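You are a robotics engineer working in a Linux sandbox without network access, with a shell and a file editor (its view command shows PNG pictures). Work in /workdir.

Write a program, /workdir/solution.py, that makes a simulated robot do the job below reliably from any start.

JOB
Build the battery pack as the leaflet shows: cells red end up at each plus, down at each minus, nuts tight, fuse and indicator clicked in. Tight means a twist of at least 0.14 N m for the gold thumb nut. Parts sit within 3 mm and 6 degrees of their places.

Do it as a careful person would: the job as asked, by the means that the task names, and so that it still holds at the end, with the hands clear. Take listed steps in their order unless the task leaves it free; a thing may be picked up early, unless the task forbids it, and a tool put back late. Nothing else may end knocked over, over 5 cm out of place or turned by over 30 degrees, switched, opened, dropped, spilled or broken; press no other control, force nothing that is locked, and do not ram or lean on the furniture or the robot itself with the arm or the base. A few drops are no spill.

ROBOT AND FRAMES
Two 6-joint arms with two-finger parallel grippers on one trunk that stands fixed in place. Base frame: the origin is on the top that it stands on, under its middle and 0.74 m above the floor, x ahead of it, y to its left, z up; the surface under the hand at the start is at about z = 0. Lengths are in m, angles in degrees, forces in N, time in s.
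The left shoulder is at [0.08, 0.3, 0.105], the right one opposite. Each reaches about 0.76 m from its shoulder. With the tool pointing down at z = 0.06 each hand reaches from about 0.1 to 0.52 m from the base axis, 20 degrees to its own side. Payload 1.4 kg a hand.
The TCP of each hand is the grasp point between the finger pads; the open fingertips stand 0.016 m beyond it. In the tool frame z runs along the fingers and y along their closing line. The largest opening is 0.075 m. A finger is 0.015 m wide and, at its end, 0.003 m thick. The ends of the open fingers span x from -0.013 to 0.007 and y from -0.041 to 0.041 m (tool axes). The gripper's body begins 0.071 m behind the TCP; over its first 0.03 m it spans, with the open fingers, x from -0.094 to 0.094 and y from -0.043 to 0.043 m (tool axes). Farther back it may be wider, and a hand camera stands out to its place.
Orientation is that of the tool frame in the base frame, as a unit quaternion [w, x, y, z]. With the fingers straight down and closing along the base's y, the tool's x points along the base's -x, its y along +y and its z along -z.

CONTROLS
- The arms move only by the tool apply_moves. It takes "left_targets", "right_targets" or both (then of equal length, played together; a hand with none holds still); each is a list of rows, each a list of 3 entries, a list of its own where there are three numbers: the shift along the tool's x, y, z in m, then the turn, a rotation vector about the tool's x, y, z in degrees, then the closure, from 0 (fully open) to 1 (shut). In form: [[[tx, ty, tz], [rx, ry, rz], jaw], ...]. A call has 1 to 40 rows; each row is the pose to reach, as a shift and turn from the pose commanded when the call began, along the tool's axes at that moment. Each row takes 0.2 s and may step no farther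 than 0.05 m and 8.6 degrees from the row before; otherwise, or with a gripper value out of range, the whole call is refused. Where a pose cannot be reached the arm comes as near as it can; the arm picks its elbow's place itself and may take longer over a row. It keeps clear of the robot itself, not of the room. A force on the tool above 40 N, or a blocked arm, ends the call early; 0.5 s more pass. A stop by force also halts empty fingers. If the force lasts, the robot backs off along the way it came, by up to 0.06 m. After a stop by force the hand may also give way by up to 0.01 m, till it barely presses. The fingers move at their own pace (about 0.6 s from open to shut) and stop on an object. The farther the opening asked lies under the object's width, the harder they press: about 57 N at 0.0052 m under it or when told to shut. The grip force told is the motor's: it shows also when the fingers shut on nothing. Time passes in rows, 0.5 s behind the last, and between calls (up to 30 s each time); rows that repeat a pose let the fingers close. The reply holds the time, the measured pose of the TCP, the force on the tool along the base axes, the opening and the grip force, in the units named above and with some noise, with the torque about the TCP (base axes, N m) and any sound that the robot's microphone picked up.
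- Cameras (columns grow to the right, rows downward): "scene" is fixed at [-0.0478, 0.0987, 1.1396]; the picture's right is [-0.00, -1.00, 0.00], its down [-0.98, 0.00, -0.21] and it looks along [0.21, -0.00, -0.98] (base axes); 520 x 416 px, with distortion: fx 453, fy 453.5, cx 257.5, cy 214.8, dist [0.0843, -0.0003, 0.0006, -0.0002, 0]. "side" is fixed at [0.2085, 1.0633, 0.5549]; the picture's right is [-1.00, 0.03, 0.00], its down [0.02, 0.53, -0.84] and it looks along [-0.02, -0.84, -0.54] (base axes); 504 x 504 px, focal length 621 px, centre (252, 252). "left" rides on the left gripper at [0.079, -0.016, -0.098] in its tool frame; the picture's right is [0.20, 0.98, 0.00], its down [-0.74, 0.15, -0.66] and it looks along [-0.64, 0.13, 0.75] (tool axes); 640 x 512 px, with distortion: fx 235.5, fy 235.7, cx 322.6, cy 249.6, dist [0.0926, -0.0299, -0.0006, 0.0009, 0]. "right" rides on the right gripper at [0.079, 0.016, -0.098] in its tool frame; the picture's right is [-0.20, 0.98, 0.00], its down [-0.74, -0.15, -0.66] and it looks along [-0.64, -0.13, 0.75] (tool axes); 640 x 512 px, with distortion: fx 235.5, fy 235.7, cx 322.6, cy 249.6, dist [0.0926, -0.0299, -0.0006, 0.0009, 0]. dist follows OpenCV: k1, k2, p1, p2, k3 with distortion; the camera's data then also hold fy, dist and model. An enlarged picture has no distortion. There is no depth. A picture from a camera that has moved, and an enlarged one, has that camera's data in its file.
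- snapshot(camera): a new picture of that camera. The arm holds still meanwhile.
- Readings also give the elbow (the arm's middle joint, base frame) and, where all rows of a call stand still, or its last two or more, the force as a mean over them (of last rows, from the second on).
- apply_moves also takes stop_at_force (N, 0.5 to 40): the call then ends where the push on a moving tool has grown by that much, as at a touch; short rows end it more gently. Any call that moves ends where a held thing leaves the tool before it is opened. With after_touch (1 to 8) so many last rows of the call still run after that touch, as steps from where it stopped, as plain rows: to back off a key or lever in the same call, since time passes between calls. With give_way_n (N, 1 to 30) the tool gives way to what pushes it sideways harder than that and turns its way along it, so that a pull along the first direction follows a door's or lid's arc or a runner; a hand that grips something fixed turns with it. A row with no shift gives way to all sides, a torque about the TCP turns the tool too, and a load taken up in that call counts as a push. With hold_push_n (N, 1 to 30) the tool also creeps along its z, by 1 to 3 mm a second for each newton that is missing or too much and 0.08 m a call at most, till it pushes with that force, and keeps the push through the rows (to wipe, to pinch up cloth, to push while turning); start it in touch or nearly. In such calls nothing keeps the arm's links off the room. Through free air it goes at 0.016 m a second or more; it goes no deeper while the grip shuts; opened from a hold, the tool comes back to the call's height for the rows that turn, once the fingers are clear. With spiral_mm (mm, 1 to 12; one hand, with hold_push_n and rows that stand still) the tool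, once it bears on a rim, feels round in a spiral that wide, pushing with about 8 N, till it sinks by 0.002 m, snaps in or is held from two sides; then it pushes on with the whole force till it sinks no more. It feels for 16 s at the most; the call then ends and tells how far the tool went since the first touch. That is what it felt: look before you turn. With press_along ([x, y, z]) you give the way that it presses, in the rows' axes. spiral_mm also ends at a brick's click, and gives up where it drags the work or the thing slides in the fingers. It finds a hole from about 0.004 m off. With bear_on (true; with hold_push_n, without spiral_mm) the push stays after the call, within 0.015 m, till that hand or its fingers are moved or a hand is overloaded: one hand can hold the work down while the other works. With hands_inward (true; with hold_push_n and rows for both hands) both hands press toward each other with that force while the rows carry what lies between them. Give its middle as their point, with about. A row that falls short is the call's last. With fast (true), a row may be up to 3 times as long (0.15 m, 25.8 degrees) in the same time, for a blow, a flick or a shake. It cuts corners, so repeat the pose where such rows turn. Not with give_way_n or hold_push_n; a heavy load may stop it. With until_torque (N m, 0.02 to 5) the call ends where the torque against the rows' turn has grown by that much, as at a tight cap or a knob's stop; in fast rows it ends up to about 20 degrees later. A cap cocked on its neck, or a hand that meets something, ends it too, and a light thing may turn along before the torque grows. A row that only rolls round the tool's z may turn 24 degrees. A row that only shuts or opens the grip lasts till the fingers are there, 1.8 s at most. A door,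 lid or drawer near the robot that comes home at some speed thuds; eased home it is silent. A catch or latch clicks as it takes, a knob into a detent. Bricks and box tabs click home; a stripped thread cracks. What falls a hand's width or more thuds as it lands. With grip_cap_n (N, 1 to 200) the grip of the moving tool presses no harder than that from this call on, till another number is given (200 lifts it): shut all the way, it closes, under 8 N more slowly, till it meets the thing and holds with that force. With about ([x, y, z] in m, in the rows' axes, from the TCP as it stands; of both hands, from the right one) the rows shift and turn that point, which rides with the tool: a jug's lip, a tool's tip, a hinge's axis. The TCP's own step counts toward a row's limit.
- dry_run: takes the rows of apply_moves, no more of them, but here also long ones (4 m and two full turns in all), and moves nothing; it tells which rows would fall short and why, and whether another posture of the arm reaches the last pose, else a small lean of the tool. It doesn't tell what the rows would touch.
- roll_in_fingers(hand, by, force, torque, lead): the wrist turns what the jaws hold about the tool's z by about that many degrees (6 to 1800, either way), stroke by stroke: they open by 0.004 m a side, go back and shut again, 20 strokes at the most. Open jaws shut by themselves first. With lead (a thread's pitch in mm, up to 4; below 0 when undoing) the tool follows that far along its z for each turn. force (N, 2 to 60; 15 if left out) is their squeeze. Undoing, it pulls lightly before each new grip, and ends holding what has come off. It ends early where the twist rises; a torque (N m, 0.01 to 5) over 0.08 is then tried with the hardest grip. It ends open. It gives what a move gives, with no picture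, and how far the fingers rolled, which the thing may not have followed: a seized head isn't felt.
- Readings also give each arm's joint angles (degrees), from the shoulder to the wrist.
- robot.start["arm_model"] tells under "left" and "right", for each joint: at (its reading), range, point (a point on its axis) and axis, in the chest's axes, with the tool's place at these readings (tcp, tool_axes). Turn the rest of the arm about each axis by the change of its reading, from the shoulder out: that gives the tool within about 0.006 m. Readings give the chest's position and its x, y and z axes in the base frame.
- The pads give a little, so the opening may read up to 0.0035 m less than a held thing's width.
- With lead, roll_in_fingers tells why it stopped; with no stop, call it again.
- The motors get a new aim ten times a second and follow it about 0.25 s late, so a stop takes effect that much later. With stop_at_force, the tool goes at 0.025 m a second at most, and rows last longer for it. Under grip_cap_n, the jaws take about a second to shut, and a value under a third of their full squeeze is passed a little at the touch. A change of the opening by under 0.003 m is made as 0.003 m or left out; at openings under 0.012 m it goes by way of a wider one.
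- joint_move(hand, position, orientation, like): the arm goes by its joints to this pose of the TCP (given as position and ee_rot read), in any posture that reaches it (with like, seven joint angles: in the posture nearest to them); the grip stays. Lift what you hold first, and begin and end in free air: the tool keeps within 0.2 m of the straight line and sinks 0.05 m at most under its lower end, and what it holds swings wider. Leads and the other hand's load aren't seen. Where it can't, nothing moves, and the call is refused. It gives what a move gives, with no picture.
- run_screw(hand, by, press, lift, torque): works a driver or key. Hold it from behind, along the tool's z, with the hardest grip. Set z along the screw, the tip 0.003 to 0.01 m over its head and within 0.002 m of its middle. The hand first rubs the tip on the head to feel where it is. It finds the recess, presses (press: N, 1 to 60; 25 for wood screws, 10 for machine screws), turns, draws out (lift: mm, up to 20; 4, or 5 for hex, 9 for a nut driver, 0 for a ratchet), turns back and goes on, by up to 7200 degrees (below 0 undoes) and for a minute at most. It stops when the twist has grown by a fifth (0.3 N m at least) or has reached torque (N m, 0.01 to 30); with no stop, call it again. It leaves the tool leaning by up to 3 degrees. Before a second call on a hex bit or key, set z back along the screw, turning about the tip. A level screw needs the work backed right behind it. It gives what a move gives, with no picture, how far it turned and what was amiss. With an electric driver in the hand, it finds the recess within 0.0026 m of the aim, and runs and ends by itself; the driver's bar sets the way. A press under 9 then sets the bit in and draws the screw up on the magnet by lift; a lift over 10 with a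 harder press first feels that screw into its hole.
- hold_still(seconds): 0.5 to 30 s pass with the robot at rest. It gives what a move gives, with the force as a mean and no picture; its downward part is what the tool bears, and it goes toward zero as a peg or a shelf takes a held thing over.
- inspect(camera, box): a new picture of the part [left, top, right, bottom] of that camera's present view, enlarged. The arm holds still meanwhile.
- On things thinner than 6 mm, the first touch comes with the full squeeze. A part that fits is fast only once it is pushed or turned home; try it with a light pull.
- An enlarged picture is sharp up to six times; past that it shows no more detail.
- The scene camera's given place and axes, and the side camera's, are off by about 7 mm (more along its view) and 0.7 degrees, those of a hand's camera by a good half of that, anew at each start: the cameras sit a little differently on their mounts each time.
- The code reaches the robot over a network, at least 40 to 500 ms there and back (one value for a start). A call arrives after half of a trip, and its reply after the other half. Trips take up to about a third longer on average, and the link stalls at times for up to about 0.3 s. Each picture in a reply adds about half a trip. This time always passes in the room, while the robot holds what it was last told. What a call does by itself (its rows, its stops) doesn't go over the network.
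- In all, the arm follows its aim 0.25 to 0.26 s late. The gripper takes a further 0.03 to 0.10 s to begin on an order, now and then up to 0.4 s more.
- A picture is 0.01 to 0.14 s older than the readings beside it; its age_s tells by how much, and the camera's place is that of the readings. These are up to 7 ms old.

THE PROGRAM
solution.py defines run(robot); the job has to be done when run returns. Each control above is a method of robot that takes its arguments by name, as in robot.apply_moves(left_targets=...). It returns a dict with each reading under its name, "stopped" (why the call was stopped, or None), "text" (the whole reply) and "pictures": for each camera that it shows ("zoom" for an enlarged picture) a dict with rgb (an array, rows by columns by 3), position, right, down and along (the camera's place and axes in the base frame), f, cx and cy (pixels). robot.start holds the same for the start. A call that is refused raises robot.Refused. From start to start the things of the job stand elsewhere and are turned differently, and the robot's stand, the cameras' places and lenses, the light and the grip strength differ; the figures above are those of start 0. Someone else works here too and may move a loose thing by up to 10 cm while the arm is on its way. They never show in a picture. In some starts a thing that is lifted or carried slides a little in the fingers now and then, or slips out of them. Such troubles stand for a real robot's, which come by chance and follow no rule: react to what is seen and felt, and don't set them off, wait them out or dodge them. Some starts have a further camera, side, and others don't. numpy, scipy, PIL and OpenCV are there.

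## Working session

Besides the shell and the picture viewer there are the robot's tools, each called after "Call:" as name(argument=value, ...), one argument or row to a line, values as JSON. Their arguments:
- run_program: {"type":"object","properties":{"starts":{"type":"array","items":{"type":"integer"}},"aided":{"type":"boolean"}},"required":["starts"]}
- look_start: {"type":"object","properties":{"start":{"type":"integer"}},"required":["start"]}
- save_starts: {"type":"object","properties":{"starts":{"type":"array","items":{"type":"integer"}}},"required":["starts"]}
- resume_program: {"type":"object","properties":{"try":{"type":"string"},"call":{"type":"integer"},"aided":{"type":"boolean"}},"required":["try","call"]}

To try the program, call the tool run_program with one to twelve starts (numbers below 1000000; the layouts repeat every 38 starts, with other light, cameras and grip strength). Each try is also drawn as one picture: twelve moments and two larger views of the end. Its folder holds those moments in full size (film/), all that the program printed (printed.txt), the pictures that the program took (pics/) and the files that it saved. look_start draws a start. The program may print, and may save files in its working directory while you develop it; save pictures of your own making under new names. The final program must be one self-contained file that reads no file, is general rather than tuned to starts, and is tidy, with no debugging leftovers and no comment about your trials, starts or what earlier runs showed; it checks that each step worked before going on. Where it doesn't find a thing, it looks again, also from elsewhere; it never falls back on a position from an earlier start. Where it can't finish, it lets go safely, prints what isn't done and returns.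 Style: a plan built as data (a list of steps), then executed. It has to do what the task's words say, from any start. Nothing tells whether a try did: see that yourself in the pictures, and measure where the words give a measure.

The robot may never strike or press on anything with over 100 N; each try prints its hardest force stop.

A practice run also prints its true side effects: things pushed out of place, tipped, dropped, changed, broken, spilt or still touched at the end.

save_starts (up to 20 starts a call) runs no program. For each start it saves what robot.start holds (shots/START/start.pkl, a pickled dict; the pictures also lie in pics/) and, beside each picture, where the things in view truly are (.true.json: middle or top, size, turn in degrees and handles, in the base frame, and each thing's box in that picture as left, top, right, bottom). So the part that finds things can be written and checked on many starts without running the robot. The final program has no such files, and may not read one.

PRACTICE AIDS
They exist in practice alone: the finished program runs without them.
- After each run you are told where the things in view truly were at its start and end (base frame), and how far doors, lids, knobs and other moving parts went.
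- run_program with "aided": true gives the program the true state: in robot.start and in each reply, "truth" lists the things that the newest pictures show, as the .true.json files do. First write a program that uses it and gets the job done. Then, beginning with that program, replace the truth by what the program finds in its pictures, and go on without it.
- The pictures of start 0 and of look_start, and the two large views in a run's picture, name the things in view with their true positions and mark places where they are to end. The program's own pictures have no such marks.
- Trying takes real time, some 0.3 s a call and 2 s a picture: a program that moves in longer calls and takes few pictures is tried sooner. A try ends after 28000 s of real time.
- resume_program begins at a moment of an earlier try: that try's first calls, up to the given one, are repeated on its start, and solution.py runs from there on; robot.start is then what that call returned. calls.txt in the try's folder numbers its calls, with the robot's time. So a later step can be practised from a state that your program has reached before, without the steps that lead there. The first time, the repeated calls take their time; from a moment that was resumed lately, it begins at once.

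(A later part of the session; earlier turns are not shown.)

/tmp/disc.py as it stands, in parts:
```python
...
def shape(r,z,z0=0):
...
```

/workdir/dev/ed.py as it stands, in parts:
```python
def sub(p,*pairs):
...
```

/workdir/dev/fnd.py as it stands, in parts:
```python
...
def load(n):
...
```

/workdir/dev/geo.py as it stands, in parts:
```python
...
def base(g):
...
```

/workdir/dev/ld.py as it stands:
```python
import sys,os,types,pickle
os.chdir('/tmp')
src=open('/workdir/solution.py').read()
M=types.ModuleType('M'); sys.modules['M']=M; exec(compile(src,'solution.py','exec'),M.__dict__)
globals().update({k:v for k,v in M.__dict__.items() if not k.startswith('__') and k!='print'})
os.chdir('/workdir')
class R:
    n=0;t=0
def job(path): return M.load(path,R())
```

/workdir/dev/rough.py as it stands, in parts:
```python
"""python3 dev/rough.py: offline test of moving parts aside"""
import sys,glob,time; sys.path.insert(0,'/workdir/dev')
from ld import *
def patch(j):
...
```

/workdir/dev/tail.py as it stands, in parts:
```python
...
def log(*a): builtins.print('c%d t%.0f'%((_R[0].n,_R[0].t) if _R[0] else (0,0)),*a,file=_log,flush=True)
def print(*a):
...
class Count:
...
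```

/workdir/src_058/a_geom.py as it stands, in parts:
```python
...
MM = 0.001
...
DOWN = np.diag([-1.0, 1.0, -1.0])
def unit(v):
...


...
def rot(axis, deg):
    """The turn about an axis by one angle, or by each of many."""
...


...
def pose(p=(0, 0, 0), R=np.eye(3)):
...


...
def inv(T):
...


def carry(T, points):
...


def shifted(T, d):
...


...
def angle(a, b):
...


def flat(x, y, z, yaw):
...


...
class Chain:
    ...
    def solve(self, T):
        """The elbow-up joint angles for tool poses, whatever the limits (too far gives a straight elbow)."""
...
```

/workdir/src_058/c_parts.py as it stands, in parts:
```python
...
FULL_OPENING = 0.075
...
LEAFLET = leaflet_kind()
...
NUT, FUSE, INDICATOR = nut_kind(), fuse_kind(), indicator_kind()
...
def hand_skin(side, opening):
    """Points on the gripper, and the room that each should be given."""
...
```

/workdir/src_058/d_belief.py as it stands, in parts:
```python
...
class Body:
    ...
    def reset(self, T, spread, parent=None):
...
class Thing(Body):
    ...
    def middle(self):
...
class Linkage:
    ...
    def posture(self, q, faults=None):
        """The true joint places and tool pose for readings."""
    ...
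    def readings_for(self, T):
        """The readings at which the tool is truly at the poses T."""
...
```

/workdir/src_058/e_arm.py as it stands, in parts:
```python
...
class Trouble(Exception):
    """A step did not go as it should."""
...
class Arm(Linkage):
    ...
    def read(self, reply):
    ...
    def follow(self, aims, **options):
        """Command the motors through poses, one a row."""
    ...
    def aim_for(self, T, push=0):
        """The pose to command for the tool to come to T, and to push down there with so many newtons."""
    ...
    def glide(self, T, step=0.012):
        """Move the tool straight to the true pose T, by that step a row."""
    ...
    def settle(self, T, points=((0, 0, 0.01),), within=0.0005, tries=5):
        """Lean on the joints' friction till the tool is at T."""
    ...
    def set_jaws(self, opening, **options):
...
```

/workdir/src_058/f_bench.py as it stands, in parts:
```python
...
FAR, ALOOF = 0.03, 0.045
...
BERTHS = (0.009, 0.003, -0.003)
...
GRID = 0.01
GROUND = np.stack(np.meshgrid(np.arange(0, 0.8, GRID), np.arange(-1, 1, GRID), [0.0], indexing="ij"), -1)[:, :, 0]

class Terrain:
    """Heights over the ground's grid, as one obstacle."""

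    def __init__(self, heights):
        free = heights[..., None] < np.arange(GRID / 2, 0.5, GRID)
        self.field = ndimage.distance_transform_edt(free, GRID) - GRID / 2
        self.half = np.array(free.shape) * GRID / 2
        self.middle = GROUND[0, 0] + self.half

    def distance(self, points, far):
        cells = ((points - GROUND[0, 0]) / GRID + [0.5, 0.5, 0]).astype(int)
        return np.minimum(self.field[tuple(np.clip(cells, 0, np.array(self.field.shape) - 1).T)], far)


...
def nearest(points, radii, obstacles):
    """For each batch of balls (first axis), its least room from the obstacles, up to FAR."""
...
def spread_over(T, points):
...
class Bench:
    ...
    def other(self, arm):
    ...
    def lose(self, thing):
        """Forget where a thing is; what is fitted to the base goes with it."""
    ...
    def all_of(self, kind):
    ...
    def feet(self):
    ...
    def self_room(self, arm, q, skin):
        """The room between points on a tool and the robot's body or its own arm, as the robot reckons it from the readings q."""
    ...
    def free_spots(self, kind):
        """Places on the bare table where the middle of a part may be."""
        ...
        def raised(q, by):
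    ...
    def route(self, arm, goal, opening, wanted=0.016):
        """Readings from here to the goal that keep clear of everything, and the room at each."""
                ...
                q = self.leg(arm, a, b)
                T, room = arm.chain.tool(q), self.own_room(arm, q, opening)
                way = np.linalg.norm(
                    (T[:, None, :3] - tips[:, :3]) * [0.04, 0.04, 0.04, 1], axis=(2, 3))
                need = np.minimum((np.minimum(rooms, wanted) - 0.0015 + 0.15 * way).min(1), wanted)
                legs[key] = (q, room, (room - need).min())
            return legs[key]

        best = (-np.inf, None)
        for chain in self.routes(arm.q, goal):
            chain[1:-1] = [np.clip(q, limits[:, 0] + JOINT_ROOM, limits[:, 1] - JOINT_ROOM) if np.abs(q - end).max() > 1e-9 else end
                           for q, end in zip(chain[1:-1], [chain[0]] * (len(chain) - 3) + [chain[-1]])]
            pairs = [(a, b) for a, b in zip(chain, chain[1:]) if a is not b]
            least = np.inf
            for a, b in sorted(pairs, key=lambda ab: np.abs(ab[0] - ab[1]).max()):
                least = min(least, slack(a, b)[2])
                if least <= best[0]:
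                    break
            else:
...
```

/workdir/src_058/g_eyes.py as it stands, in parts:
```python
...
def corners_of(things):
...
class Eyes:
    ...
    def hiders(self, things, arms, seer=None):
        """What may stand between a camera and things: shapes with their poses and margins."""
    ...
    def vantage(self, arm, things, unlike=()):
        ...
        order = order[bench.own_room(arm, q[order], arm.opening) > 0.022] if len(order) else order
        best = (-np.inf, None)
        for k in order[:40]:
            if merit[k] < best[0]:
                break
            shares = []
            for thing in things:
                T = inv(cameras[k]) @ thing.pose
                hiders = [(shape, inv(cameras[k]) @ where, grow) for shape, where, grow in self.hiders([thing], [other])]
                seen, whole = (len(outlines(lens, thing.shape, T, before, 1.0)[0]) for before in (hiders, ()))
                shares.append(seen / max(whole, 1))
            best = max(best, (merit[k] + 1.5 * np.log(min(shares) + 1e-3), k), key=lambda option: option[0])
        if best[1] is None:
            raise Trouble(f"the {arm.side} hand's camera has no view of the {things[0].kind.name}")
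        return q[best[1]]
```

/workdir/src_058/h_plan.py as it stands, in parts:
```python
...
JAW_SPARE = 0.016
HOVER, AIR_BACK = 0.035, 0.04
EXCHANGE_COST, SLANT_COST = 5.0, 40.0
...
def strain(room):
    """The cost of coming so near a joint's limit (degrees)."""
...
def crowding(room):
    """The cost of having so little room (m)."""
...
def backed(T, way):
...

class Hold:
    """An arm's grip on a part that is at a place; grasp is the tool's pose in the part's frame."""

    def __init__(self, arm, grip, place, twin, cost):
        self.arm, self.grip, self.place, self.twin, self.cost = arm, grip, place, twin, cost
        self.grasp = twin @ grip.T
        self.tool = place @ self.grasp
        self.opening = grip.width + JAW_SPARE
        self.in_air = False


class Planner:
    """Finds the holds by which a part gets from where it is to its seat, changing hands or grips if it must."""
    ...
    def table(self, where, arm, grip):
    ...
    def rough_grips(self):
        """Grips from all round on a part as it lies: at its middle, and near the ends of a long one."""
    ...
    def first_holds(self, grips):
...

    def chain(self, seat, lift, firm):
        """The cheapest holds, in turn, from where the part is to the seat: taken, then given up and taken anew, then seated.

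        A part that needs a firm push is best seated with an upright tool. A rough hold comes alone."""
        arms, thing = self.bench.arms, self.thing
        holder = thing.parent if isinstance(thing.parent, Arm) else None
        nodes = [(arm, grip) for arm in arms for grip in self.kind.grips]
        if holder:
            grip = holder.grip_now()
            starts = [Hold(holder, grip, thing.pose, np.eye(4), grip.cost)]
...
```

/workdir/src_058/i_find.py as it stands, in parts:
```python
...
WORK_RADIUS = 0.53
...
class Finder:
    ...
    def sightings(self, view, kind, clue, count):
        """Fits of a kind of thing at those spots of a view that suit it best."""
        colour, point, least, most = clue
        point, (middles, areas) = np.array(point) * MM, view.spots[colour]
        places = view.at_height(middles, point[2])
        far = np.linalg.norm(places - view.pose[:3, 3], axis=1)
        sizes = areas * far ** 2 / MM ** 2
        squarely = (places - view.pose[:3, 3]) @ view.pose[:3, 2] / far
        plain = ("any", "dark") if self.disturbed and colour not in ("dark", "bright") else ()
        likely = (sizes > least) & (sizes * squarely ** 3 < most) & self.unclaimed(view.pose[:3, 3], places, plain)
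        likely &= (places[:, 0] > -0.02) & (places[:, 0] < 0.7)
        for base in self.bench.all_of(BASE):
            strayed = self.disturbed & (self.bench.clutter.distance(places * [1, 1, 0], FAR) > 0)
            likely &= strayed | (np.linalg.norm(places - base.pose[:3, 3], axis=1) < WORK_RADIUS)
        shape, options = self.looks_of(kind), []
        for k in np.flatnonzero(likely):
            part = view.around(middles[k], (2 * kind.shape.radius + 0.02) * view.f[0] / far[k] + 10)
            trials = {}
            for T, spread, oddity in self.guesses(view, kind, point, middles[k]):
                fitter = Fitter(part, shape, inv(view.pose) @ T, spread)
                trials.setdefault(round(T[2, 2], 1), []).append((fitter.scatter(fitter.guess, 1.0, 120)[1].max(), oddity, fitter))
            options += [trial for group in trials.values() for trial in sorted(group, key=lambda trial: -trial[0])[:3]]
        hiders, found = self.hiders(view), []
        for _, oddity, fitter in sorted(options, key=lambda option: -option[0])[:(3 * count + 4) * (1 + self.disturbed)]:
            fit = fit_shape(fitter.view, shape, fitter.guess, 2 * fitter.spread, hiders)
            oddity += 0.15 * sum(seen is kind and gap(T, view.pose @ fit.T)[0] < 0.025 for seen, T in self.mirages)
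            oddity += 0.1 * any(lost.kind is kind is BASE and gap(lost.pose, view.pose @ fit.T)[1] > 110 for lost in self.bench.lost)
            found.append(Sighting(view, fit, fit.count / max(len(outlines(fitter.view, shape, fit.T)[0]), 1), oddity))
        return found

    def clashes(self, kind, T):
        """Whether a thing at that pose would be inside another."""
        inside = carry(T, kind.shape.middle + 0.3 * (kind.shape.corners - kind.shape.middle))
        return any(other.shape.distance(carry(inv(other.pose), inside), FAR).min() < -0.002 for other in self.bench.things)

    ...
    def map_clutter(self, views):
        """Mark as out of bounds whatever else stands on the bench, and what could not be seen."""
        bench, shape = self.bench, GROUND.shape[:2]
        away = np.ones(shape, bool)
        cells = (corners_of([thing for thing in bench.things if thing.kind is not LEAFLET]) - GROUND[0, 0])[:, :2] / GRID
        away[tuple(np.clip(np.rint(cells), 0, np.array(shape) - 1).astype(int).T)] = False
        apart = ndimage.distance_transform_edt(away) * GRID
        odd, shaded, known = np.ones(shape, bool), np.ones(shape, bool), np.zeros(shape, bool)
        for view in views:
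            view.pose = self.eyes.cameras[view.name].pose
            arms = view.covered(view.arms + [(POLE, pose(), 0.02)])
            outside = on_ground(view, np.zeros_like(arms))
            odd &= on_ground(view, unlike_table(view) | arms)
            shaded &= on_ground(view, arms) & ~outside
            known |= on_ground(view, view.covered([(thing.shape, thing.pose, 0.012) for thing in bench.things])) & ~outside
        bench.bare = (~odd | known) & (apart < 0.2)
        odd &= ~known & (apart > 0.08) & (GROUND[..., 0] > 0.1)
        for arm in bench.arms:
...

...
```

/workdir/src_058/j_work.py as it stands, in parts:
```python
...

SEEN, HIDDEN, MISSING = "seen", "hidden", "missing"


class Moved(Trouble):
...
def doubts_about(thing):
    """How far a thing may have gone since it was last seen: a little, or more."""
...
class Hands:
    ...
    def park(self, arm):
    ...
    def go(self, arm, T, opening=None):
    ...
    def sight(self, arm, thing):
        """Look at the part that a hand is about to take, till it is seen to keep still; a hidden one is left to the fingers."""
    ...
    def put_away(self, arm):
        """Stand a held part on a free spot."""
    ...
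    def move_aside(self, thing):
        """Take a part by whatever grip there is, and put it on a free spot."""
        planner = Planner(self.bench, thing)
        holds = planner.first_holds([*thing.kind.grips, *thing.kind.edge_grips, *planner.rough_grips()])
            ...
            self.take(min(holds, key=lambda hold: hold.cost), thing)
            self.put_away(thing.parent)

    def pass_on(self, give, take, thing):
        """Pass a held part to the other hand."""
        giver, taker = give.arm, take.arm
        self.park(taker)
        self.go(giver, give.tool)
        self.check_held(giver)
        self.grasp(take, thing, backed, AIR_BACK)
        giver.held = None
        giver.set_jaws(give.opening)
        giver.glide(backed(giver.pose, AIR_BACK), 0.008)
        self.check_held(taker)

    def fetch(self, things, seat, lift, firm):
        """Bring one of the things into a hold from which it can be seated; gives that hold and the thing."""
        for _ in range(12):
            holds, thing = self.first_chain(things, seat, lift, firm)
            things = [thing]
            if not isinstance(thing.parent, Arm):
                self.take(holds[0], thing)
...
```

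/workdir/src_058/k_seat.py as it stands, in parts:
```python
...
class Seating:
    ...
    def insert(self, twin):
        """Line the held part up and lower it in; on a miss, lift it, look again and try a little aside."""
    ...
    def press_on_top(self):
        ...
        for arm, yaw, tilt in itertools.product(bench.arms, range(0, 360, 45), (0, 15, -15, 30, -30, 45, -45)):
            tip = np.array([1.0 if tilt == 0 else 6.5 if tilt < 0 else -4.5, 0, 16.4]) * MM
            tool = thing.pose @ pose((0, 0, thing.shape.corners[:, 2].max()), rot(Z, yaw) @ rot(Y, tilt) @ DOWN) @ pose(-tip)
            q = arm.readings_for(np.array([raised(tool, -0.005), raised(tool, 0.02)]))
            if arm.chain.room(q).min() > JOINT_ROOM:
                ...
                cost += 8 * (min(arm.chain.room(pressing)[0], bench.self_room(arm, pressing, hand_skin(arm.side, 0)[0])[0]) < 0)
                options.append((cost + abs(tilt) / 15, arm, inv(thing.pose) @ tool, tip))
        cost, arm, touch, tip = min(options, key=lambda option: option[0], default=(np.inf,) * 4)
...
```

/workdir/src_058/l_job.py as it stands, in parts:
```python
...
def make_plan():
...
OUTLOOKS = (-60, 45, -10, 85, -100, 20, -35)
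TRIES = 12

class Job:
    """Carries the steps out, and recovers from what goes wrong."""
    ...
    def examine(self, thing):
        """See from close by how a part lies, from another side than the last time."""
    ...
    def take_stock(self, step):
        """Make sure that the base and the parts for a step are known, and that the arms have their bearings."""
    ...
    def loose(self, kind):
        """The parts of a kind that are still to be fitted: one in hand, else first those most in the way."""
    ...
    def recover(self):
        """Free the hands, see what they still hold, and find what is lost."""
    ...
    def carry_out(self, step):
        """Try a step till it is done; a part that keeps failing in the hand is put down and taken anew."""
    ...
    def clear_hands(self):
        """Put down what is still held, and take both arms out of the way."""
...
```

View /workdir/view/cl.png

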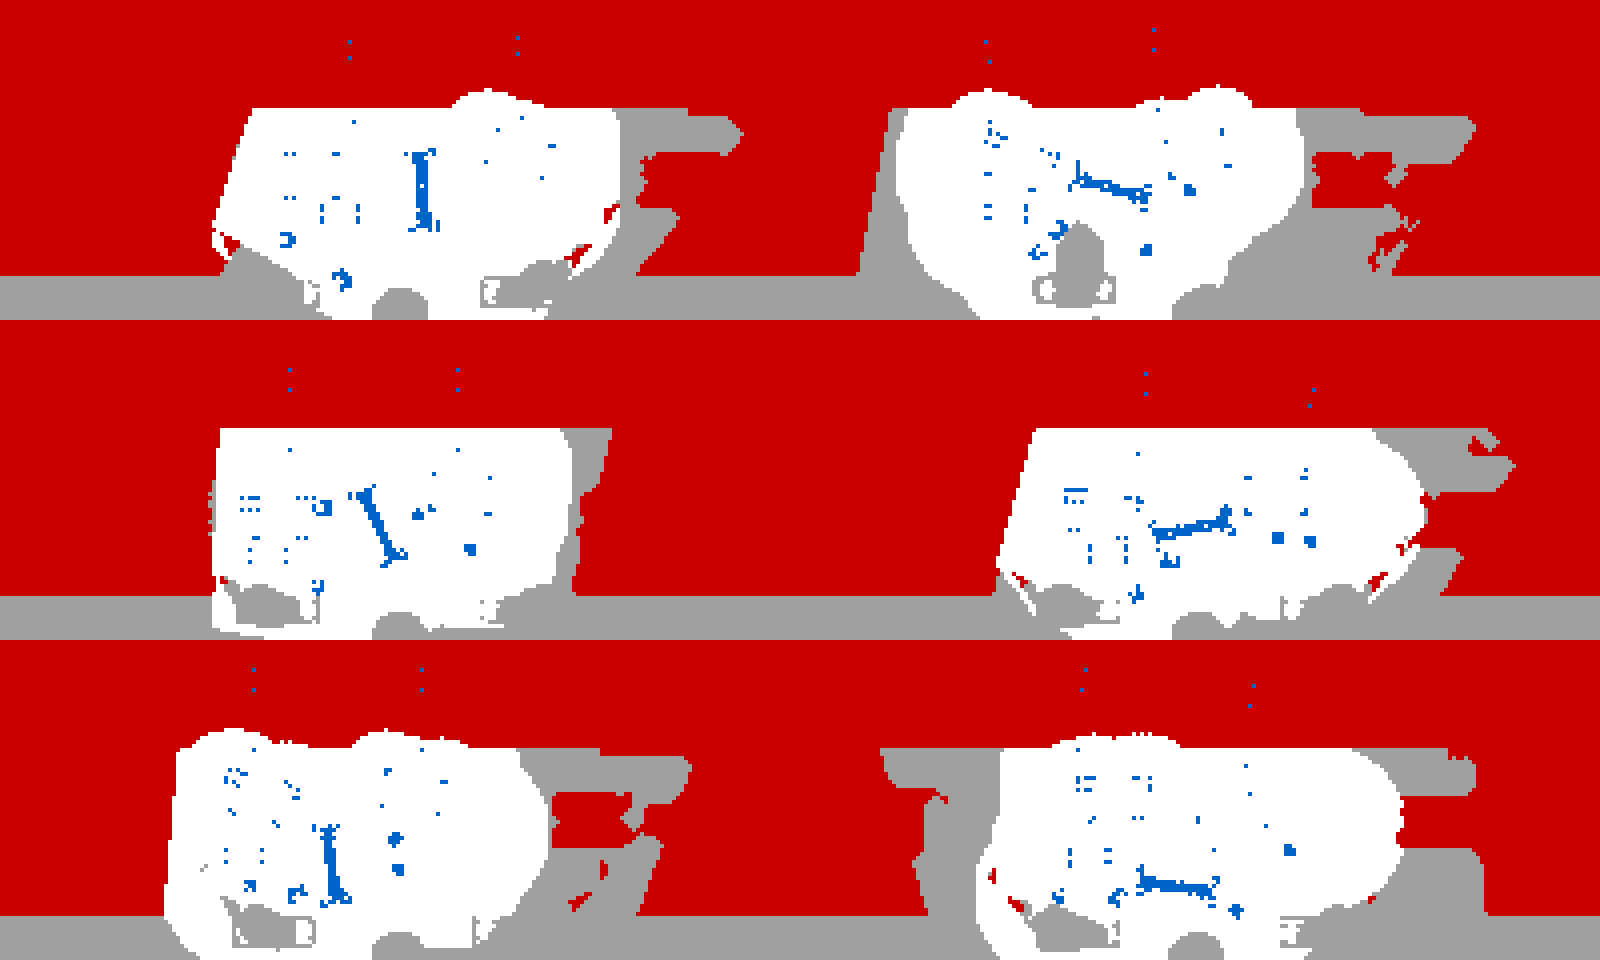

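```bash
cd /workdir; cat > /tmp/e.py <<'E'
import sys; sys.path.insert(0,'/workdir/dev')
from ed import sub
sub('src/f_bench.py','''class Terrain:
''','''def cells_under(points):
    cells = np.rint((points - GROUND[0, 0])[:, :2] / GRID).astype(int)
    return tuple(np.clip(cells, 0, np.array(GROUND.shape[:2]) - 1).T)


class Terrain:
''')
sub('src/i_find.py','''            strayed = self.disturbed & (self.bench.clutter.distance(places * [1, 1, 0], FAR) > 0)
            likely &= strayed | (np.linalg.norm(places - base.pose[:3, 3], axis=1) < WORK_RADIUS)
''','''            likely &= self.bench.bare[cells_under(places)] | (np.linalg.norm(places - base.pose[:3, 3], axis=1) < WORK_RADIUS)
''','''        cells = (corners_of([thing for thing in bench.things if thing.kind is not LEAFLET]) - GROUND[0, 0])[:, :2] / GRID
        away[tuple(np.clip(np.rint(cells), 0, np.array(shape) - 1).astype(int).T)] = False
''','''        away[cells_under(corners_of([thing for thing in bench.things if thing.kind is not LEAFLET]))] = False
''','''        """Whether a thing at that pose would be inside another."""
        inside = carry(T, kind.shape.middle + 0.3 * (kind.shape.corners - kind.shape.middle))
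''','''        """Whether a thing at that pose would be inside another, or among those that are no part of the job."""
        inside = carry(T, kind.shape.middle + 0.3 * (kind.shape.corners - kind.shape.middle))
        if self.disturbed and kind.grips and self.bench.clutter.distance(inside, FAR).max() < -GRID:
            return True
''')
sub('src/g_eyes.py','''                hiders = [(shape, inv(cameras[k]) @ where, grow) for shape, where, grow in self.hiders([thing], [other])]
''','''                hiders = [(shape, inv(cameras[k]) @ where, grow) for shape, where, grow in self.hiders([thing], [other]) + turrets]
''','''        best = (-np.inf, None)
        for k in order[:40]:
''','''        best, turrets = (-np.inf, None), [(shape, T, 0.0) for shape, T in bench.feet()]
        for k in order[:40]:
''')
sub('src/h_plan.py','''class Hold:
''','''def fingertip_on(point, yaw, tilt, side=0):
    """The pose of the tool whose shut fingertips touch a point from above, and where on the tool they touch."""
    tip = np.array([1.0 if tilt == 0 else 6.5 if tilt < 0 else -4.5, 0, 16.4]) * MM
    return pose(point, rot(Z, yaw) @ rot(Y, tilt) @ rot(X, side) @ DOWN) @ pose(-tip), tip


class Hold:
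''','''    def chain(self, seat, lift, firm):
''','''    def dragging(self):
        """An arm, the pose in which its shut fingertips bear on the part, and the shift that draws it towards free table."""
        thing, spots = self.thing, self.bench.free_spots(self.kind)
        top = np.r_[thing.middle[:2], corners_of([thing])[:, 2].max()]
        way = min((np.r_[spot - top[:2], 0] for spot in spots), key=np.linalg.norm, default=X)
        way, options = DRAG * unit(way), []
        for arm, yaw, tilt, side in itertools.product(self.bench.arms, range(0, 360, 15), range(-45, 61, 15), (0, 20, -20, 40, -40)):
            tool = fingertip_on(top, yaw, tilt, side)[0]
            if arm.chain.room(arm.chain.solve(tool)) > 0:
                q = arm.readings_for(np.array([shifted(tool, share * way + h * Z) for share in (0, 0.5, 1) for h in (0, HOVER)]))
                room = self.bench.room(arm, q, 0, self.obstacles).min()
                cost = strain(arm.chain.room(q).min()) + crowding(room) + angle(tool[:3, 2], -Z) / 30
                options.append((cost, arm, inv(thing.pose) @ tool))
        cost, arm, touch = min(options, key=lambda option: option[0], default=(np.inf,) * 3)
        if np.isinf(cost):
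            raise Trouble(f"no hand can get at the {self.kind.name}")
        return arm, touch, way

    def chain(self, seat, lift, firm):
''','HOVER, AIR_BACK = 0.035, 0.04','HOVER, AIR_BACK, DRAG = 0.035, 0.04, 0.05')
sub('src/j_work.py','''        """Take a part by whatever grip there is, and put it on a free spot."""
''','''        """Take a part by whatever grip there is and put it on a free spot, or else draw it out of its corner."""
''','''            self.put_away(thing.parent)

    def pass_on''','''            self.put_away(thing.parent)
        else:
            self.drag(thing, *planner.dragging())

    def drag(self, thing, arm, touch, way):
        """Slide a part along the table under the shut fingertips."""
        self.park(self.bench.other(arm))
        self.go(arm, raised(thing.pose @ touch, HOVER), 0.02)
        self.sight(arm, thing)
        arm.set_jaws(0)
        tool = thing.pose @ touch
        arm.glide(raised(tool, 0.005), 0.005)
        arm.settle(raised(tool, 0.005), within=0.001, tries=2)
        thing.reset(shifted(thing.pose, way / 2), doubts_about(thing)[1])
        shares = np.r_[0, 0, np.linspace(0, 1, 16), 1]
        arm.follow([arm.aim_for(shifted(tool, share * way - 0.001 * Z), DRAGGING_PUSH) for share in shares])
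        arm.glide(raised(arm.pose, HOVER), 0.006)
        arm.set_jaws(0.036)

    def pass_on''','''"seen", "hidden", "missing"
''','''"seen", "hidden", "missing"
DRAGGING_PUSH = 5
''')
sub('src/k_seat.py','''            tip = np.array([1.0 if tilt == 0 else 6.5 if tilt < 0 else -4.5, 0, 16.4]) * MM
            tool = thing.pose @ pose((0, 0, thing.shape.corners[:, 2].max()), rot(Z, yaw) @ rot(Y, tilt) @ DOWN) @ pose(-tip)
''','''            touch, tip = fingertip_on(thing.shape.corners[:, 2].max() * Z, yaw, tilt)
            tool = thing.pose @ touch
''','options.append((cost + abs(tilt) / 15, arm, inv(thing.pose) @ tool, tip))','options.append((cost + abs(tilt) / 15, arm, touch, tip))')
sub('src/l_job.py','TRIES = 12','TRIES = 16')
E
python3 /tmp/e.py; python3 dev/build.py; cat > /tmp/p195.py <<'E'
import sys,glob,time; sys.path.insert(0,'/workdir/dev')
from rough import *
j=job('/workdir/runs/058_start195/s11_1222.pkl'); patch(j); b=j.bench; step=make_plan()[11]
th=j.loose(FUSE)[0]; b.berth=-0.003
rng=np.random.default_rng(1)
foot=b.feet()[0][1][:2,3]
for i in range(14):
  while True:
    p=(0.119,0.278) if i==0 else foot+[rng.uniform(.04,.075),rng.uniform(-.11,.11)]
    T=flat(*p,0,89 if i==0 else rng.uniform(0,360))@FUSE.rests[0]
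    if i==0 or nearest(carry(T,FUSE.skin)[None],np.zeros(1),b.feet())[0]>-0.002: break
  th.reset(T,np.eye(6)*1e-8)
  pl=Planner(b,th); t=time.time()
  hs=pl.first_holds([*th.kind.grips,*pl.rough_grips()])
  try:
    arm,touch,way=pl.dragging(); tool=th.pose@touch; q=arm.readings_for(tool)
    b.route(arm,arm.readings_for(raised(tool,HOVER)),20)
    r='%s lean %.0f way %s room %.1f'%(arm.side,angle(tool[:3,2],-Z),(way*1000).round(),b.room(arm,q,0,pl.obstacles)[0]*1000)
  except Trouble as e: r=e
  print(((p-foot)*1000).round(),'holds',len(hs),r,'%.0fs'%(time.time()-t),flush=True)
E
OMP_NUM_THREADS=1 python3 /tmp/p195.py; sed -n '120,200p' dev/tail.py
```

```text
3156 lines
[50.  3.] holds 0 left lean 40 way [ 36. -34.   0.] room 4.7 13s
[58. 99.] holds 12 left lean 0 way [ 41. -28.   0.] room 9.5 9s
[ 73. -41.] holds 9 left lean 15 way [ 20. -46.   0.] room 9.6 12s
[ 69. -20.] holds 3 left lean 15 way [ 38. -33.   0.] room 5.1 12s
[52. 63.] holds 0 left lean 20 way [ 36. -35.   0.] room 8.5 11s
[ 56. -81.] holds 12 left lean 0 way [ 47. -17.   0.] room 9.5 14s
[ 47. -52.] holds 5 left lean 20 way [37. 33.  0.] room 4.3 15s
[74. 49.] holds 3 left lean 15 way [50.  4.  0.] room 3.9 10s
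[ 50. -75.] holds 9 left lean 0 way [ 36. -35.   0.] room 7.5 13s
[ 58. -85.] holds 16 left lean 0 way [48. 15.  0.] room 9.5 13s
[67. 25.] holds 1 left lean 20 way [ 37. -34.   0.] room 8.4 11s
[ 61. -53.] holds 8 left lean 15 way [ 31. -40.   0.] room 7.4 13s
[58.  2.] holds 0 left lean 25 way [ 46. -20.   0.] room 9.3 12s
[ 68. -68.] holds 21 left lean 0 way [ 25. -43.   0.] room 9.5 12s
    except Exception: log(traceback.format_exc()); raise
    log('END real %.0f'%(time.time()-_T0)); builtins.print('END calls',robot.n,'t',robot.t,'real %.0f'%(time.time()-_T0))
def resume(path,first,last=99):
    def go(robot):
        robot=_R[0]=Count(robot); job=load(path,robot); job.bench.clutter=job.bench.clutter
        try:
            for step in make_plan()[first:last]: job.carry_out(step); log('>>> done',step.text)
            job.clear_hands()
        except Exception: log(traceback.format_exc()); raise
    return go
```

```bash
cd /workdir; cat > /tmp/x.py <<'E'
def run(robot):
    robot=_R[0]=Count(robot); job=Job(robot); step=make_plan()[11]
    job.take_stock(step)
    for kind in (FUSE, NUT, INDICATOR):
        try:
            th=job.bench.all_of(kind)[0]; job.examine(th); p0=th.middle
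            arm,touch,way=Planner(job.bench,th).dragging()
            job.hands.drag(th,arm,touch,way); job.examine(th); print(kind.name, way*1000, (th.middle-p0)*1000)
        except Trouble as e: print(kind.name,e)
    job.clear_hands()
E
python3 dev/build.py dev /tmp/x.py
```

```text
3167 lines
```

Call:
run_program(
  starts=[195,216],
)

```text
start 195: the program ran to its end; ended at 209 s after 112 calls; force stops 0; side effects: none; picture: runs/059_start195/film.png
truly, at the start (base frame, m): pack base middle [0.312, -0.031, 0.046], turned 4.0 degrees; lithium cell middle [0.398, -0.216, 0.037], turned -108.0 degrees; lithium cell middle [0.382, -0.265, 0.037], turned -108.0 degrees; lithium cell middle [0.365, -0.315, 0.037], turned -108.0 degrees; lithium cell middle [0.449, -0.233, 0.037], turned -108.0 degrees; lithium cell middle [0.433, -0.282, 0.037], turned -108.0 degrees; lithium cell middle [0.416, -0.332, 0.037], turned -108.0 degrees; spacer frame middle [0.315, 0.242, 0.02], turned -89.0 degrees; contact bridge middle [0.385, 0.242, 0.021], turned -89.0 degrees; gold thumb nut middle [0.091, -0.169, 0.007], turned -29.0 degrees; gold thumb nut middle [0.289, -0.341, 0.007], turned -22.0 degrees; plug-in fuse middle [0.191, 0.302, 0.005], turned 178.0 degrees; charge indicator middle [0.092, 0.164, 0.008], turned -146.0 degrees; cell block middle [0.407, -0.274, 0.008], turned -108.0 degrees; frame rest middle [0.35, 0.242, 0.008], turned -89.0 degrees; fuse holder middle [0.255, 0.175, 0.005], turned -90.0 degrees
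truly, at the end (base frame, m): pack base middle [0.312, -0.031, 0.046], turned 4.0 degrees; lithium cell middle [0.398, -0.216, 0.037], turned -108.0 degrees; lithium cell middle [0.382, -0.265, 0.037], turned -108.0 degrees; lithium cell middle [0.365, -0.315, 0.037], turned -108.0 degrees; lithium cell middle [0.449, -0.233, 0.037], turned -108.0 degrees; lithium cell middle [0.433, -0.282, 0.037], turned -108.0 degrees; lithium cell middle [0.416, -0.332, 0.037], turned -108.0 degrees; spacer frame middle [0.315, 0.242, 0.02], turned -89.0 degrees; contact bridge middle [0.385, 0.242, 0.021], turned -89.0 degrees; gold thumb nut middle [0.112, -0.169, 0.011], turned -79.0 degrees; gold thumb nut middle [0.289, -0.341, 0.007], turned -22.0 degrees; plug-in fuse middle [0.185, 0.261, 0.005], turned 178.0 degrees; charge indicator middle [0.101, 0.152, 0.011], turned -146.0 degrees; blue plug middle [0.201, 0.629, 0.007], turned -90.0 degrees; signal generator middle [0.325, 0.675, 0.048], turned -90.0 degrees; frame rest middle [0.35, 0.242, 0.008], turned -89.0 degrees
fuse [-14.5  -47.85   0.  ] [ -6.87 -38.79   0.09]
nut the nut is not where it was
indicator [ 30.84 -39.36   0.  ] [  6.5  -10.65   3.43]

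start 216: the program ran to its end; ended at 188 s after 107 calls; force stops 0; side effects: none; picture: runs/059_start216/film.png
truly, at the start (base frame, m): pack base middle [0.322, 0.217, 0.046], turned 74.0 degrees; lithium cell middle [0.37, 0.047, 0.037], turned -79.0 degrees; lithium cell middle [0.381, -0.004, 0.037], turned -79.0 degrees; lithium cell middle [0.391, -0.055, 0.037], turned -79.0 degrees; lithium cell middle [0.423, 0.058, 0.037], turned -79.0 degrees; lithium cell middle [0.434, 0.007, 0.037], turned -79.0 degrees; lithium cell middle [0.444, -0.044, 0.037], turned -79.0 degrees; spacer frame middle [0.349, 0.461, 0.02], turned -110.0 degrees; contact bridge middle [0.415, 0.438, 0.021], turned -110.0 degrees; gold thumb nut middle [0.165, 0.124, 0.007], turned -107.0 degrees; gold thumb nut middle [0.317, 0.021, 0.007], turned 154.0 degrees; plug-in fuse middle [0.155, 0.398, 0.005], turned 39.0 degrees; charge indicator middle [0.213, 0.346, 0.008], turned 144.0 degrees; switch plate middle [0.37, -0.385, 0.021], turned -90.0 degrees; plate rest middle [0.33, -0.385, 0.009], turned -90.0 degrees; keypad board middle [0.29, -0.385, 0.027], turned -90.0 degrees
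truly, at the end (base frame, m): pack base middle [0.322, 0.217, 0.046], turned 74.0 degrees; lithium cell middle [0.37, 0.047, 0.037], turned -79.0 degrees; lithium cell middle [0.381, -0.004, 0.037], turned -79.0 degrees; lithium cell middle [0.391, -0.055, 0.037], turned -79.0 degrees; lithium cell middle [0.423, 0.058, 0.037], turned -79.0 degrees; lithium cell middle [0.434, 0.007, 0.037], turned -79.0 degrees; lithium cell middle [0.444, -0.044, 0.037], turned -79.0 degrees; spacer frame middle [0.349, 0.461, 0.02], turned -110.0 degrees; contact bridge middle [0.415, 0.438, 0.021], turned -110.0 degrees; gold thumb nut middle [0.165, 0.124, 0.007], turned -107.0 degrees; gold thumb nut middle [0.291, 0.043, 0.007], turned 154.0 degrees; plug-in fuse middle [0.152, 0.423, 0.005], turned 39.0 degrees; charge indicator middle [0.215, 0.348, 0.008], turned 137.0 degrees; keypad board middle [0.29, -0.385, 0.027], turned -90.0 degrees; fuse holder middle [0.255, 0.475, 0.005], turned -90.0 degrees; plate rest middle [0.33, -0.385, 0.009], turned -90.0 degrees
fuse [ 3.05 49.91  0.  ] [-2.02 21.98  0.25]
nut [-35.47  35.24   0.  ] [-28.99  21.73  -0.05]
indicator [  3.83 -49.85   0.  ] [ 2.85 -0.85 -0.1 ]
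```

```bash
cd /workdir; cat > /tmp/e.py <<'E'
import sys; sys.path.insert(0,'/workdir/dev')
from ed import sub
sub('src/h_plan.py','''        top = np.r_[thing.middle[:2], corners_of([thing])[:, 2].max()]
''','''        plumb = thing.middle + np.outer(np.linspace(thing.shape.radius, 0, 100), Z)
        top = plumb[np.argmax(thing.shape.distance(carry(inv(thing.pose), plumb), FAR) <= 0)]
''')
sub('src/j_work.py','DRAGGING_PUSH = 5','DRAGGING_PUSH = 7')
E
python3 /tmp/e.py; sed -n 1244,1250p runs/058_start195/calls.txt; cat > /tmp/x.py <<'E'
def run(robot):
    robot=_R[0]=Count(robot); job=load('/workdir/runs/058_start195/s11_1222.pkl',robot); robot.n=1246
    for arm in job.bench.arms:
        arm.read(robot.start); arm.aim,arm.aim_known=arm.chain.tool(arm.q),False
        arm.jaw=float(np.clip(1-arm.width/FULL_OPENING,0,1))
    job.bench.lose(job.bench.all_of(FUSE)[0])
    try:
        job.recover()
        for step in make_plan()[11:]: job.carry_out(step); log('>>> done',step.text)
        job.clear_hands()
    except Exception: log(traceback.format_exc()); raise
E
python3 dev/build.py dev /tmp/x.py
```

```text
1244 1385.2 s hold_still
1245 1386.3 s apply_moves
1246 1387.4 s hold_still
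1247 1388.3 s apply_moves
1248 1389.2 s joint_move
1249 1389.3 s dry_run
1250 1392.9 s apply_moves
3169 lines
```

Call:
resume_program(
  try="058_start195",
  call=1245,
)

```text
start 195: the program crashed; ended at 1776 s after 184 calls; force stops 0; side effects: none; picture: runs/060_start195/film.png
truly, at the start (base frame, m): pack base middle [0.312, -0.031, 0.046], turned 4.0 degrees; lithium cell middle [0.398, -0.216, 0.037], turned -108.0 degrees; lithium cell middle [0.382, -0.265, 0.037], turned -108.0 degrees; lithium cell middle [0.365, -0.315, 0.037], turned -108.0 degrees; lithium cell middle [0.449, -0.233, 0.037], turned -108.0 degrees; lithium cell middle [0.433, -0.282, 0.037], turned -108.0 degrees; lithium cell middle [0.416, -0.332, 0.037], turned -108.0 degrees; spacer frame middle [0.315, 0.242, 0.02], turned -89.0 degrees; contact bridge middle [0.385, 0.242, 0.021], turned -89.0 degrees; gold thumb nut middle [0.091, -0.169, 0.007], turned -29.0 degrees; gold thumb nut middle [0.289, -0.341, 0.007], turned -22.0 degrees; plug-in fuse middle [0.191, 0.302, 0.005], turned 178.0 degrees; charge indicator middle [0.092, 0.164, 0.008], turned -146.0 degrees; cell block middle [0.407, -0.274, 0.008], turned -108.0 degrees; frame rest middle [0.35, 0.242, 0.008], turned -89.0 degrees; fuse holder middle [0.255, 0.175, 0.005], turned -90.0 degrees
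truly, at the end (base frame, m): pack base middle [0.314, -0.031, 0.046], turned 5.0 degrees; lithium cell middle [0.257, -0.036, 0.041], turned -7.0 degrees; lithium cell middle [0.348, -0.028, 0.04], turned -74.0 degrees; lithium cell middle [0.325, -0.03, 0.04], turned 22.0 degrees; lithium cell middle [0.303, -0.032, 0.041], turned -178.0 degrees; lithium cell middle [0.28, -0.034, 0.04], turned 22.0 degrees; lithium cell middle [0.371, -0.026, 0.04], turned 11.0 degrees; spacer frame middle [0.314, -0.031, 0.052], turned 5.0 degrees; contact bridge middle [0.314, -0.03, 0.078], turned 5.0 degrees; gold thumb nut middle [0.396, -0.024, 0.089], turned 164.0 degrees; gold thumb nut middle [0.232, -0.038, 0.09], turned 28.0 degrees; plug-in fuse middle [0.11, 0.303, 0.005], turned 89.0 degrees; charge indicator middle [0.092, 0.164, 0.008], turned -146.0 degrees; fuse holder middle [0.255, 0.175, 0.005], turned -90.0 degrees; frame rest middle [0.35, 0.242, 0.008], turned -89.0 degrees; keypad board middle [0.29, -0.685, 0.027], turned -90.0 degrees
fuse clicked in: no hand can take the fuse
fuse clicked in: the robot itself is in the left arm's way
fuse clicked in: no hand can take the fuse
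fuse clicked in: the robot itself is in the left arm's way
fuse clicked in: no hand can take the fuse
fuse clicked in: the robot itself is in the left arm's way
fuse clicked in: no hand can take the fuse
fuse clicked in: the robot itself is in the left arm's way
fuse clicked in: no hand can take the fuse
fuse clicked in: the robot itself is in the left arm's way
fuse clicked in: no hand can take the fuse
fuse clicked in: the robot itself is in the left arm's way
fuse clicked in: no hand can take the fuse
fuse clicked in: the robot itself is in the left arm's way
fuse clicked in: no hand can take the fuse
fuse clicked in: the robot itself is in the left arm's way
Traceback (most recent call last):
  File "solution.py", line 3166, in run
    for step in make_plan()[11:]: job.carry_out(step); log('>>> done',step.text)
                                  ~~~~~~~~~~~~~^^^^^^
  File "solution.py", line 3141, in carry_out
    _carry(s,step)
    ~~~~~~^^^^^^^^
  File "solution.py", line 2997, in carry_out
    raise Trouble(str(failure))
<run_path>.Trouble: the robot itself is in the left arm's way
```

```bash
cd /workdir; grep -v "find\|creep\| pack" runs/060_start195/log.txt | cut -c1-190 | head -50; grep -n "def hand_shape" -A32 src/c_parts.py src/a_geom.py src/b_sight.py | cut -d- -f3- | head -60
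```

```text
c1250 t1390 STEP 11 fuse clicked in real 826
c1262 t1395   found [] missing ['fuse']
c1276 t1404   found [] missing ['fuse']
c1285 t1404   found [] missing ['fuse']
c1294 t1404   found ['fuse'] missing []
c1299 t1420   found ['fuse'] missing []
c1299 t1420 >>> fuse clicked in: no hand can take the fuse
c1306 t1434   found ['fuse'] missing []
c1309 t1456    !! balk left 1 [ 47.85  -2.39 140.83  83.13  90.05 -68.18] [120.28 294.57  56.54]
c1309 t1456 >>> fuse clicked in: the robot itself is in the left arm's way
c1317 t1465   found ['fuse'] missing []
c1317 t1465 >>> fuse clicked in: no hand can take the fuse
c1324 t1478   found ['fuse'] missing []
c1325 t1478    !! balk left 3 [ 37.35   0.44 137.07  83.28  93.66 -60.91] [137.62 302.51  63.18]
c1325 t1478 >>> fuse clicked in: the robot itself is in the left arm's way
c1332 t1503   found ['fuse'] missing []
c1332 t1503 >>> fuse clicked in: no hand can take the fuse
c1341 t1523   found ['fuse'] missing []
c1344 t1545    !! balk left 1 [ 24.4    1.03 137.58  83.21  85.76 -63.19] [121.14 301.92  57.33]
c1344 t1545 >>> fuse clicked in: the robot itself is in the left arm's way
c1351 t1553   found ['fuse'] missing []
c1351 t1553 >>> fuse clicked in: no hand can take the fuse
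c1358 t1566   found ['fuse'] missing []
c1359 t1566    !! balk left 8 [  8.21  -5.55 130.82  83.5   82.19 -44.01] [144.59 295.76  77.76]
c1359 t1566 >>> fuse clicked in: the robot itself is in the left arm's way
c1368 t1595   found ['fuse'] missing []
c1368 t1595 >>> fuse clicked in: no hand can take the fuse
c1377 t1611   found ['fuse'] missing []
c1378 t1611    !! balk left 12 [ 14.7   -7.97 130.94  82.22  86.33 -35.99] [147.43 292.91  80.15]
c1378 t1611 >>> fuse clicked in: the robot itself is in the left arm's way
c1385 t1637   found ['fuse'] missing []
c1385 t1637 >>> fuse clicked in: no hand can take the fuse
c1392 t1651   found ['fuse'] missing []
c1395 t1676    !! balk left 1 [ 26.22  -4.7  138.52  85.45  83.21 -82.32] [121.94 296.02  56.55]
c1395 t1676 >>> fuse clicked in: the robot itself is in the left arm's way
c1404 t1690   found ['fuse'] missing []
c1404 t1690 >>> fuse clicked in: no hand can take the fuse
c1411 t1707   found ['fuse'] missing []
c1414 t1731    !! balk left 3 [ 37.89  -8.52 138.59  84.57  86.11 -78.1 ] [127.86 287.46  59.84]
c1414 t1731 >>> fuse clicked in: the robot itself is in the left arm's way
c1422 t1739   found ['fuse'] missing []
c1422 t1739 >>> fuse clicked in: no hand can take the fuse
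c1429 t1758   found ['fuse'] missing []
c1430 t1758    !! balk left 15 [ 12.9  -10.87 130.46  78.65  87.87  -7.05] [153.46 277.97  80.99]
c1430 t1758 >>> fuse clicked in: the robot itself is in the left arm's way
c1430 t1758 Traceback (most recent call last):
  File "solution.py", line 3166, in run
    for step in make_plan()[11:]: job.carry_out(step); log('>>> done',step.text)
                                  ~~~~~~~~~~~~~^^^^^^
  File "solution.py", line 3141, in carry_out
src/c_parts.py:173:def hand_shape(side, opening):
    """The gripper in its tool frame for an opening in mm: fingertips first, then finger blades, then the rest."""
    def section(sign, z, far, near, thick):
        y = opening / 2 + 0.035 * (16 - max(z, -42))
        return [[far, sign * y, z], [near, sign * y, z], [near, sign * (y + thick), z], [far + thick, sign * (y + thick), z]]

    solids = [Solid(section(sign, *upper) + section(sign, *lower), "dark" if k < 2 else "none")
              for k, (upper, lower) in enumerate(zip(FINGER, FINGER[1:])) for sign in (-1, 1)]
    y = CAMERA_MOUNTS[side][1, 3] / MM
    return Shape(solids + [block(-44, 0, -90, -62, 104, max(86, opening + 52), "none"),
                           turned(-44, 0, [(-170, 32), (-90, 32)], "none", 12), block(-82, 0, -112, -88, 28, 40, "none"),
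                           block(80, y, -118, -92, 26, 26, "none"), block(28, y / 2, -128, -106, 84, 30, "none")])


@lru_cache(maxsize=None)
def hand_skin(side, opening):
    """Points on the gripper, and the room that each should be given."""
    sizes = [(3.5, 0.0)] * 2 + [(7, 1.5)] * 2 + [(13, 5.0)] * 7
    skins = [(solid.skin(spacing * MM), room * MM) for solid, (spacing, room) in zip(hand_shape(side, opening).solids, sizes)]
    return np.vstack([p for p, _ in skins]), np.concatenate([np.full(len(p), room) for p, room in skins])
```

```bash
cd /workdir; cat > /tmp/p195.py <<'E'
import sys,glob,time; sys.path.insert(0,'/workdir/dev')
from rough import *
j=job('/workdir/runs/058_start195/s11_1222.pkl'); patch(j); b=j.bench; step=make_plan()[11]
th=j.loose(FUSE)[0]; b.berth=0.009
th.reset(flat(0.119,0.278,0,89)@FUSE.rests[0],np.eye(6)*1e-8); p=Planner(b,th)
for dx in (0,0.005,0.010):
  res=[]
  for arm in b.arms:
    for y,t,s in itertools.product(range(0,360,10),range(-70,71,10),range(-60,61,15)):
        tool=fingertip_on(np.array([0.119+dx,0.278,0.009]),y,t,s)[0]
        if arm.chain.room(arm.chain.solve(tool))<0: continue
        q=arm.readings_for(tool)[None]
        if arm.chain.room(q)[0]<2: continue
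        skin,mg=hand_skin(arm.side,0); pts=spread_over(arm.posture(q)[1],skin)
        res.append((round(float(b.room(arm,q,0,p.obstacles)[0])*1000,1),arm.side,y,t,s,'table %.1f feet %.1f self %.1f'%((pts[...,2]-mg).min()*1000,nearest(pts,0,b.feet())[0]*1000,b.self_room(arm,q,skin)[0]*1000),q.round()))
  res.sort(key=lambda r:-r[0]); print(dx,len(res))
  for r in res[:5]: print(r)
  for r in [r for r in res if r[1]=='right'][:3]: print(r)
E
OMP_NUM_THREADS=1 python3 /tmp/p195.py
```

```text
0 3629
(0.6, 'left', 250, 10, -45, 'table 7.3 feet 5.6 self 2.6', array([[ 33.,   9., 141.,  75.,  88., -75.]]))
(0.6, 'left', 260, 10, -45, 'table 7.3 feet 5.6 self 2.8', array([[ 25.,  10., 140.,  75.,  87., -73.]]))
(0.5, 'left', 40, -10, 60, 'table 5.6 feet 5.5 self 1.8', array([[ 28.,  21., 136.,  79., 114.,  86.]]))
(0.3, 'left', 20, -10, 60, 'table 5.6 feet 5.3 self 1.4', array([[ 44.,  19., 139.,  77., 118.,  83.]]))
(0.3, 'left', 50, -10, 60, 'table 5.6 feet 5.3 self 1.6', array([[ 20.,  22., 135.,  80., 113.,  87.]]))
(-6.1, 'right', 70, -40, 45, 'table 7.3 feet 2.3 self -6.1', array([[74., 58., 56., 18., 47.,  1.]]))
(-6.6, 'right', 60, -30, 60, 'table 4.8 feet 2.7 self -6.6', array([[71., 64., 51., 16., 36., 14.]]))
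(-6.7, 'right', 50, -10, 60, 'table 5.5 feet 3.4 self -6.7', array([[71., 69., 41., 26., 38., 31.]]))
0.005 3642
(5.4, 'left', 250, 10, -45, 'table 7.3 feet 10.4 self 7.4', array([[ 32.,  10., 140.,  75.,  89., -76.]]))
(5.4, 'left', 260, 10, -45, 'table 7.3 feet 10.4 self 7.6', array([[ 25.,  11., 139.,  75.,  87., -74.]]))
(5.3, 'left', 40, -10, 60, 'table 5.6 feet 10.3 self 6.6', array([[ 28.,  22., 135.,  80., 115.,  85.]]))
(5.1, 'left', 50, -10, 60, 'table 5.6 feet 10.1 self 6.4', array([[ 20.,  23., 134.,  81., 113.,  87.]]))
(4.9, 'left', 60, -10, 60, 'table 5.6 feet 9.9 self 6.1', array([[ 13.,  24., 133.,  81., 111.,  88.]]))
(-1.2, 'right', 70, -40, 45, 'table 7.3 feet 7.1 self -1.2', array([[74., 59., 55., 19., 47.,  1.]]))
(-1.7, 'right', 60, -30, 60, 'table 4.8 feet 7.5 self -1.7', array([[71., 65., 50., 17., 36., 13.]]))
(-1.8, 'right', 50, -10, 60, 'table 5.5 feet 8.2 self -1.8', array([[71., 70., 39., 28., 38., 31.]]))
0.01 3655
(7.3, 'left', 250, 10, -45, 'table 7.3 feet 15.2 self 9.9', array([[ 31.,  11., 139.,  75.,  90., -76.]]))
(7.3, 'left', 260, 10, -45, 'table 7.3 feet 15.2 self 12.4', array([[ 24.,  12., 138.,  75.,  88., -74.]]))
(7.3, 'left', 270, 10, -45, 'table 7.3 feet 14.6 self 11.8', array([[ 17.,  13., 137.,  75.,  86., -72.]]))
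(7.3, 'left', 280, 10, -45, 'table 7.3 feet 14.1 self 11.1', array([[ 10.,  13., 136.,  75.,  84., -70.]]))
(7.3, 'left', 290, 10, -45, 'table 7.3 feet 12.8 self 9.7', array([[  3.,  13., 136.,  75.,  82., -68.]]))
(3.7, 'right', 70, -40, 45, 'table 7.3 feet 11.9 self 3.7', array([[73., 59., 54., 20., 46.,  0.]]))
(3.1, 'right', 60, -30, 60, 'table 4.8 feet 12.3 self 3.1', array([[71., 65., 48., 18., 36., 13.]]))
(3.0, 'right', 50, -20, 60, 'table 5.2 feet 12.7 self 3.0', array([[71., 62., 56., 13., 41., 27.]]))
```

```bash
cd /workdir; python3 - <<'E'
import re
s=open('src/h_plan.py').read()
a=s.index('    def dragging(self):'); b=s.index('    def chain(self, seat')
s=s[:a]+'''    def dragging(self):
        """An arm, the pose in which its shut fingertips bear on the part, and the shift that draws it towards free table."""
        bench, thing = self.bench, self.thing
        way = DRAG * unit(min((np.r_[spot - thing.middle[:2], 0] for spot in bench.free_spots(self.kind)), key=np.linalg.norm, default=X))
        plumb = thing.middle + 0.3 * self.kind.girth * unit(way) + np.outer(np.linspace(thing.shape.radius, 0, 100), Z)
        top = plumb[np.maximum(thing.shape.distance(carry(inv(thing.pose), plumb), FAR), 0).argmin()]
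        tools = np.array([fingertip_on(top, *lean)[0]
                          for lean in itertools.product(range(0, 360, 20), range(-45, 61, 15), range(-60, 61, 15))])
        for bench.berth in BERTHS:
            best = (np.inf, None, None)
            for arm in bench.arms:
                for tool in tools[arm.chain.room(arm.chain.solve(tools)) > 0]:
                    q = arm.readings_for(np.array([backed(tool, HOVER), tool, shifted(tool, way), shifted(tool, way + HOVER * Z)]))
                    cost = strain(arm.chain.room(q).min()) + angle(tool[:3, 2], -Z) / 30
                    if cost < best[0]:
                        best = min(best, (cost + crowding(bench.room(arm, q, 0, self.obstacles).min()), arm, tool), key=lambda option: option[0])
            if best[1]:
                return best[1], inv(thing.pose) @ best[2], way
        raise Trouble(f"no hand can get at the {self.kind.name}")

'''+s[b:]
open('src/h_plan.py','w').write(s)
import sys; sys.path.insert(0,'/workdir/dev')
from ed import sub
sub('src/j_work.py','self.go(arm, raised(thing.pose @ touch, HOVER), 0.02)','self.go(arm, backed(raised(thing.pose @ touch, 0.005), HOVER), 0.012)')
E
python3 dev/build.py dev /tmp/x.py
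```

```text
3170 lines
```

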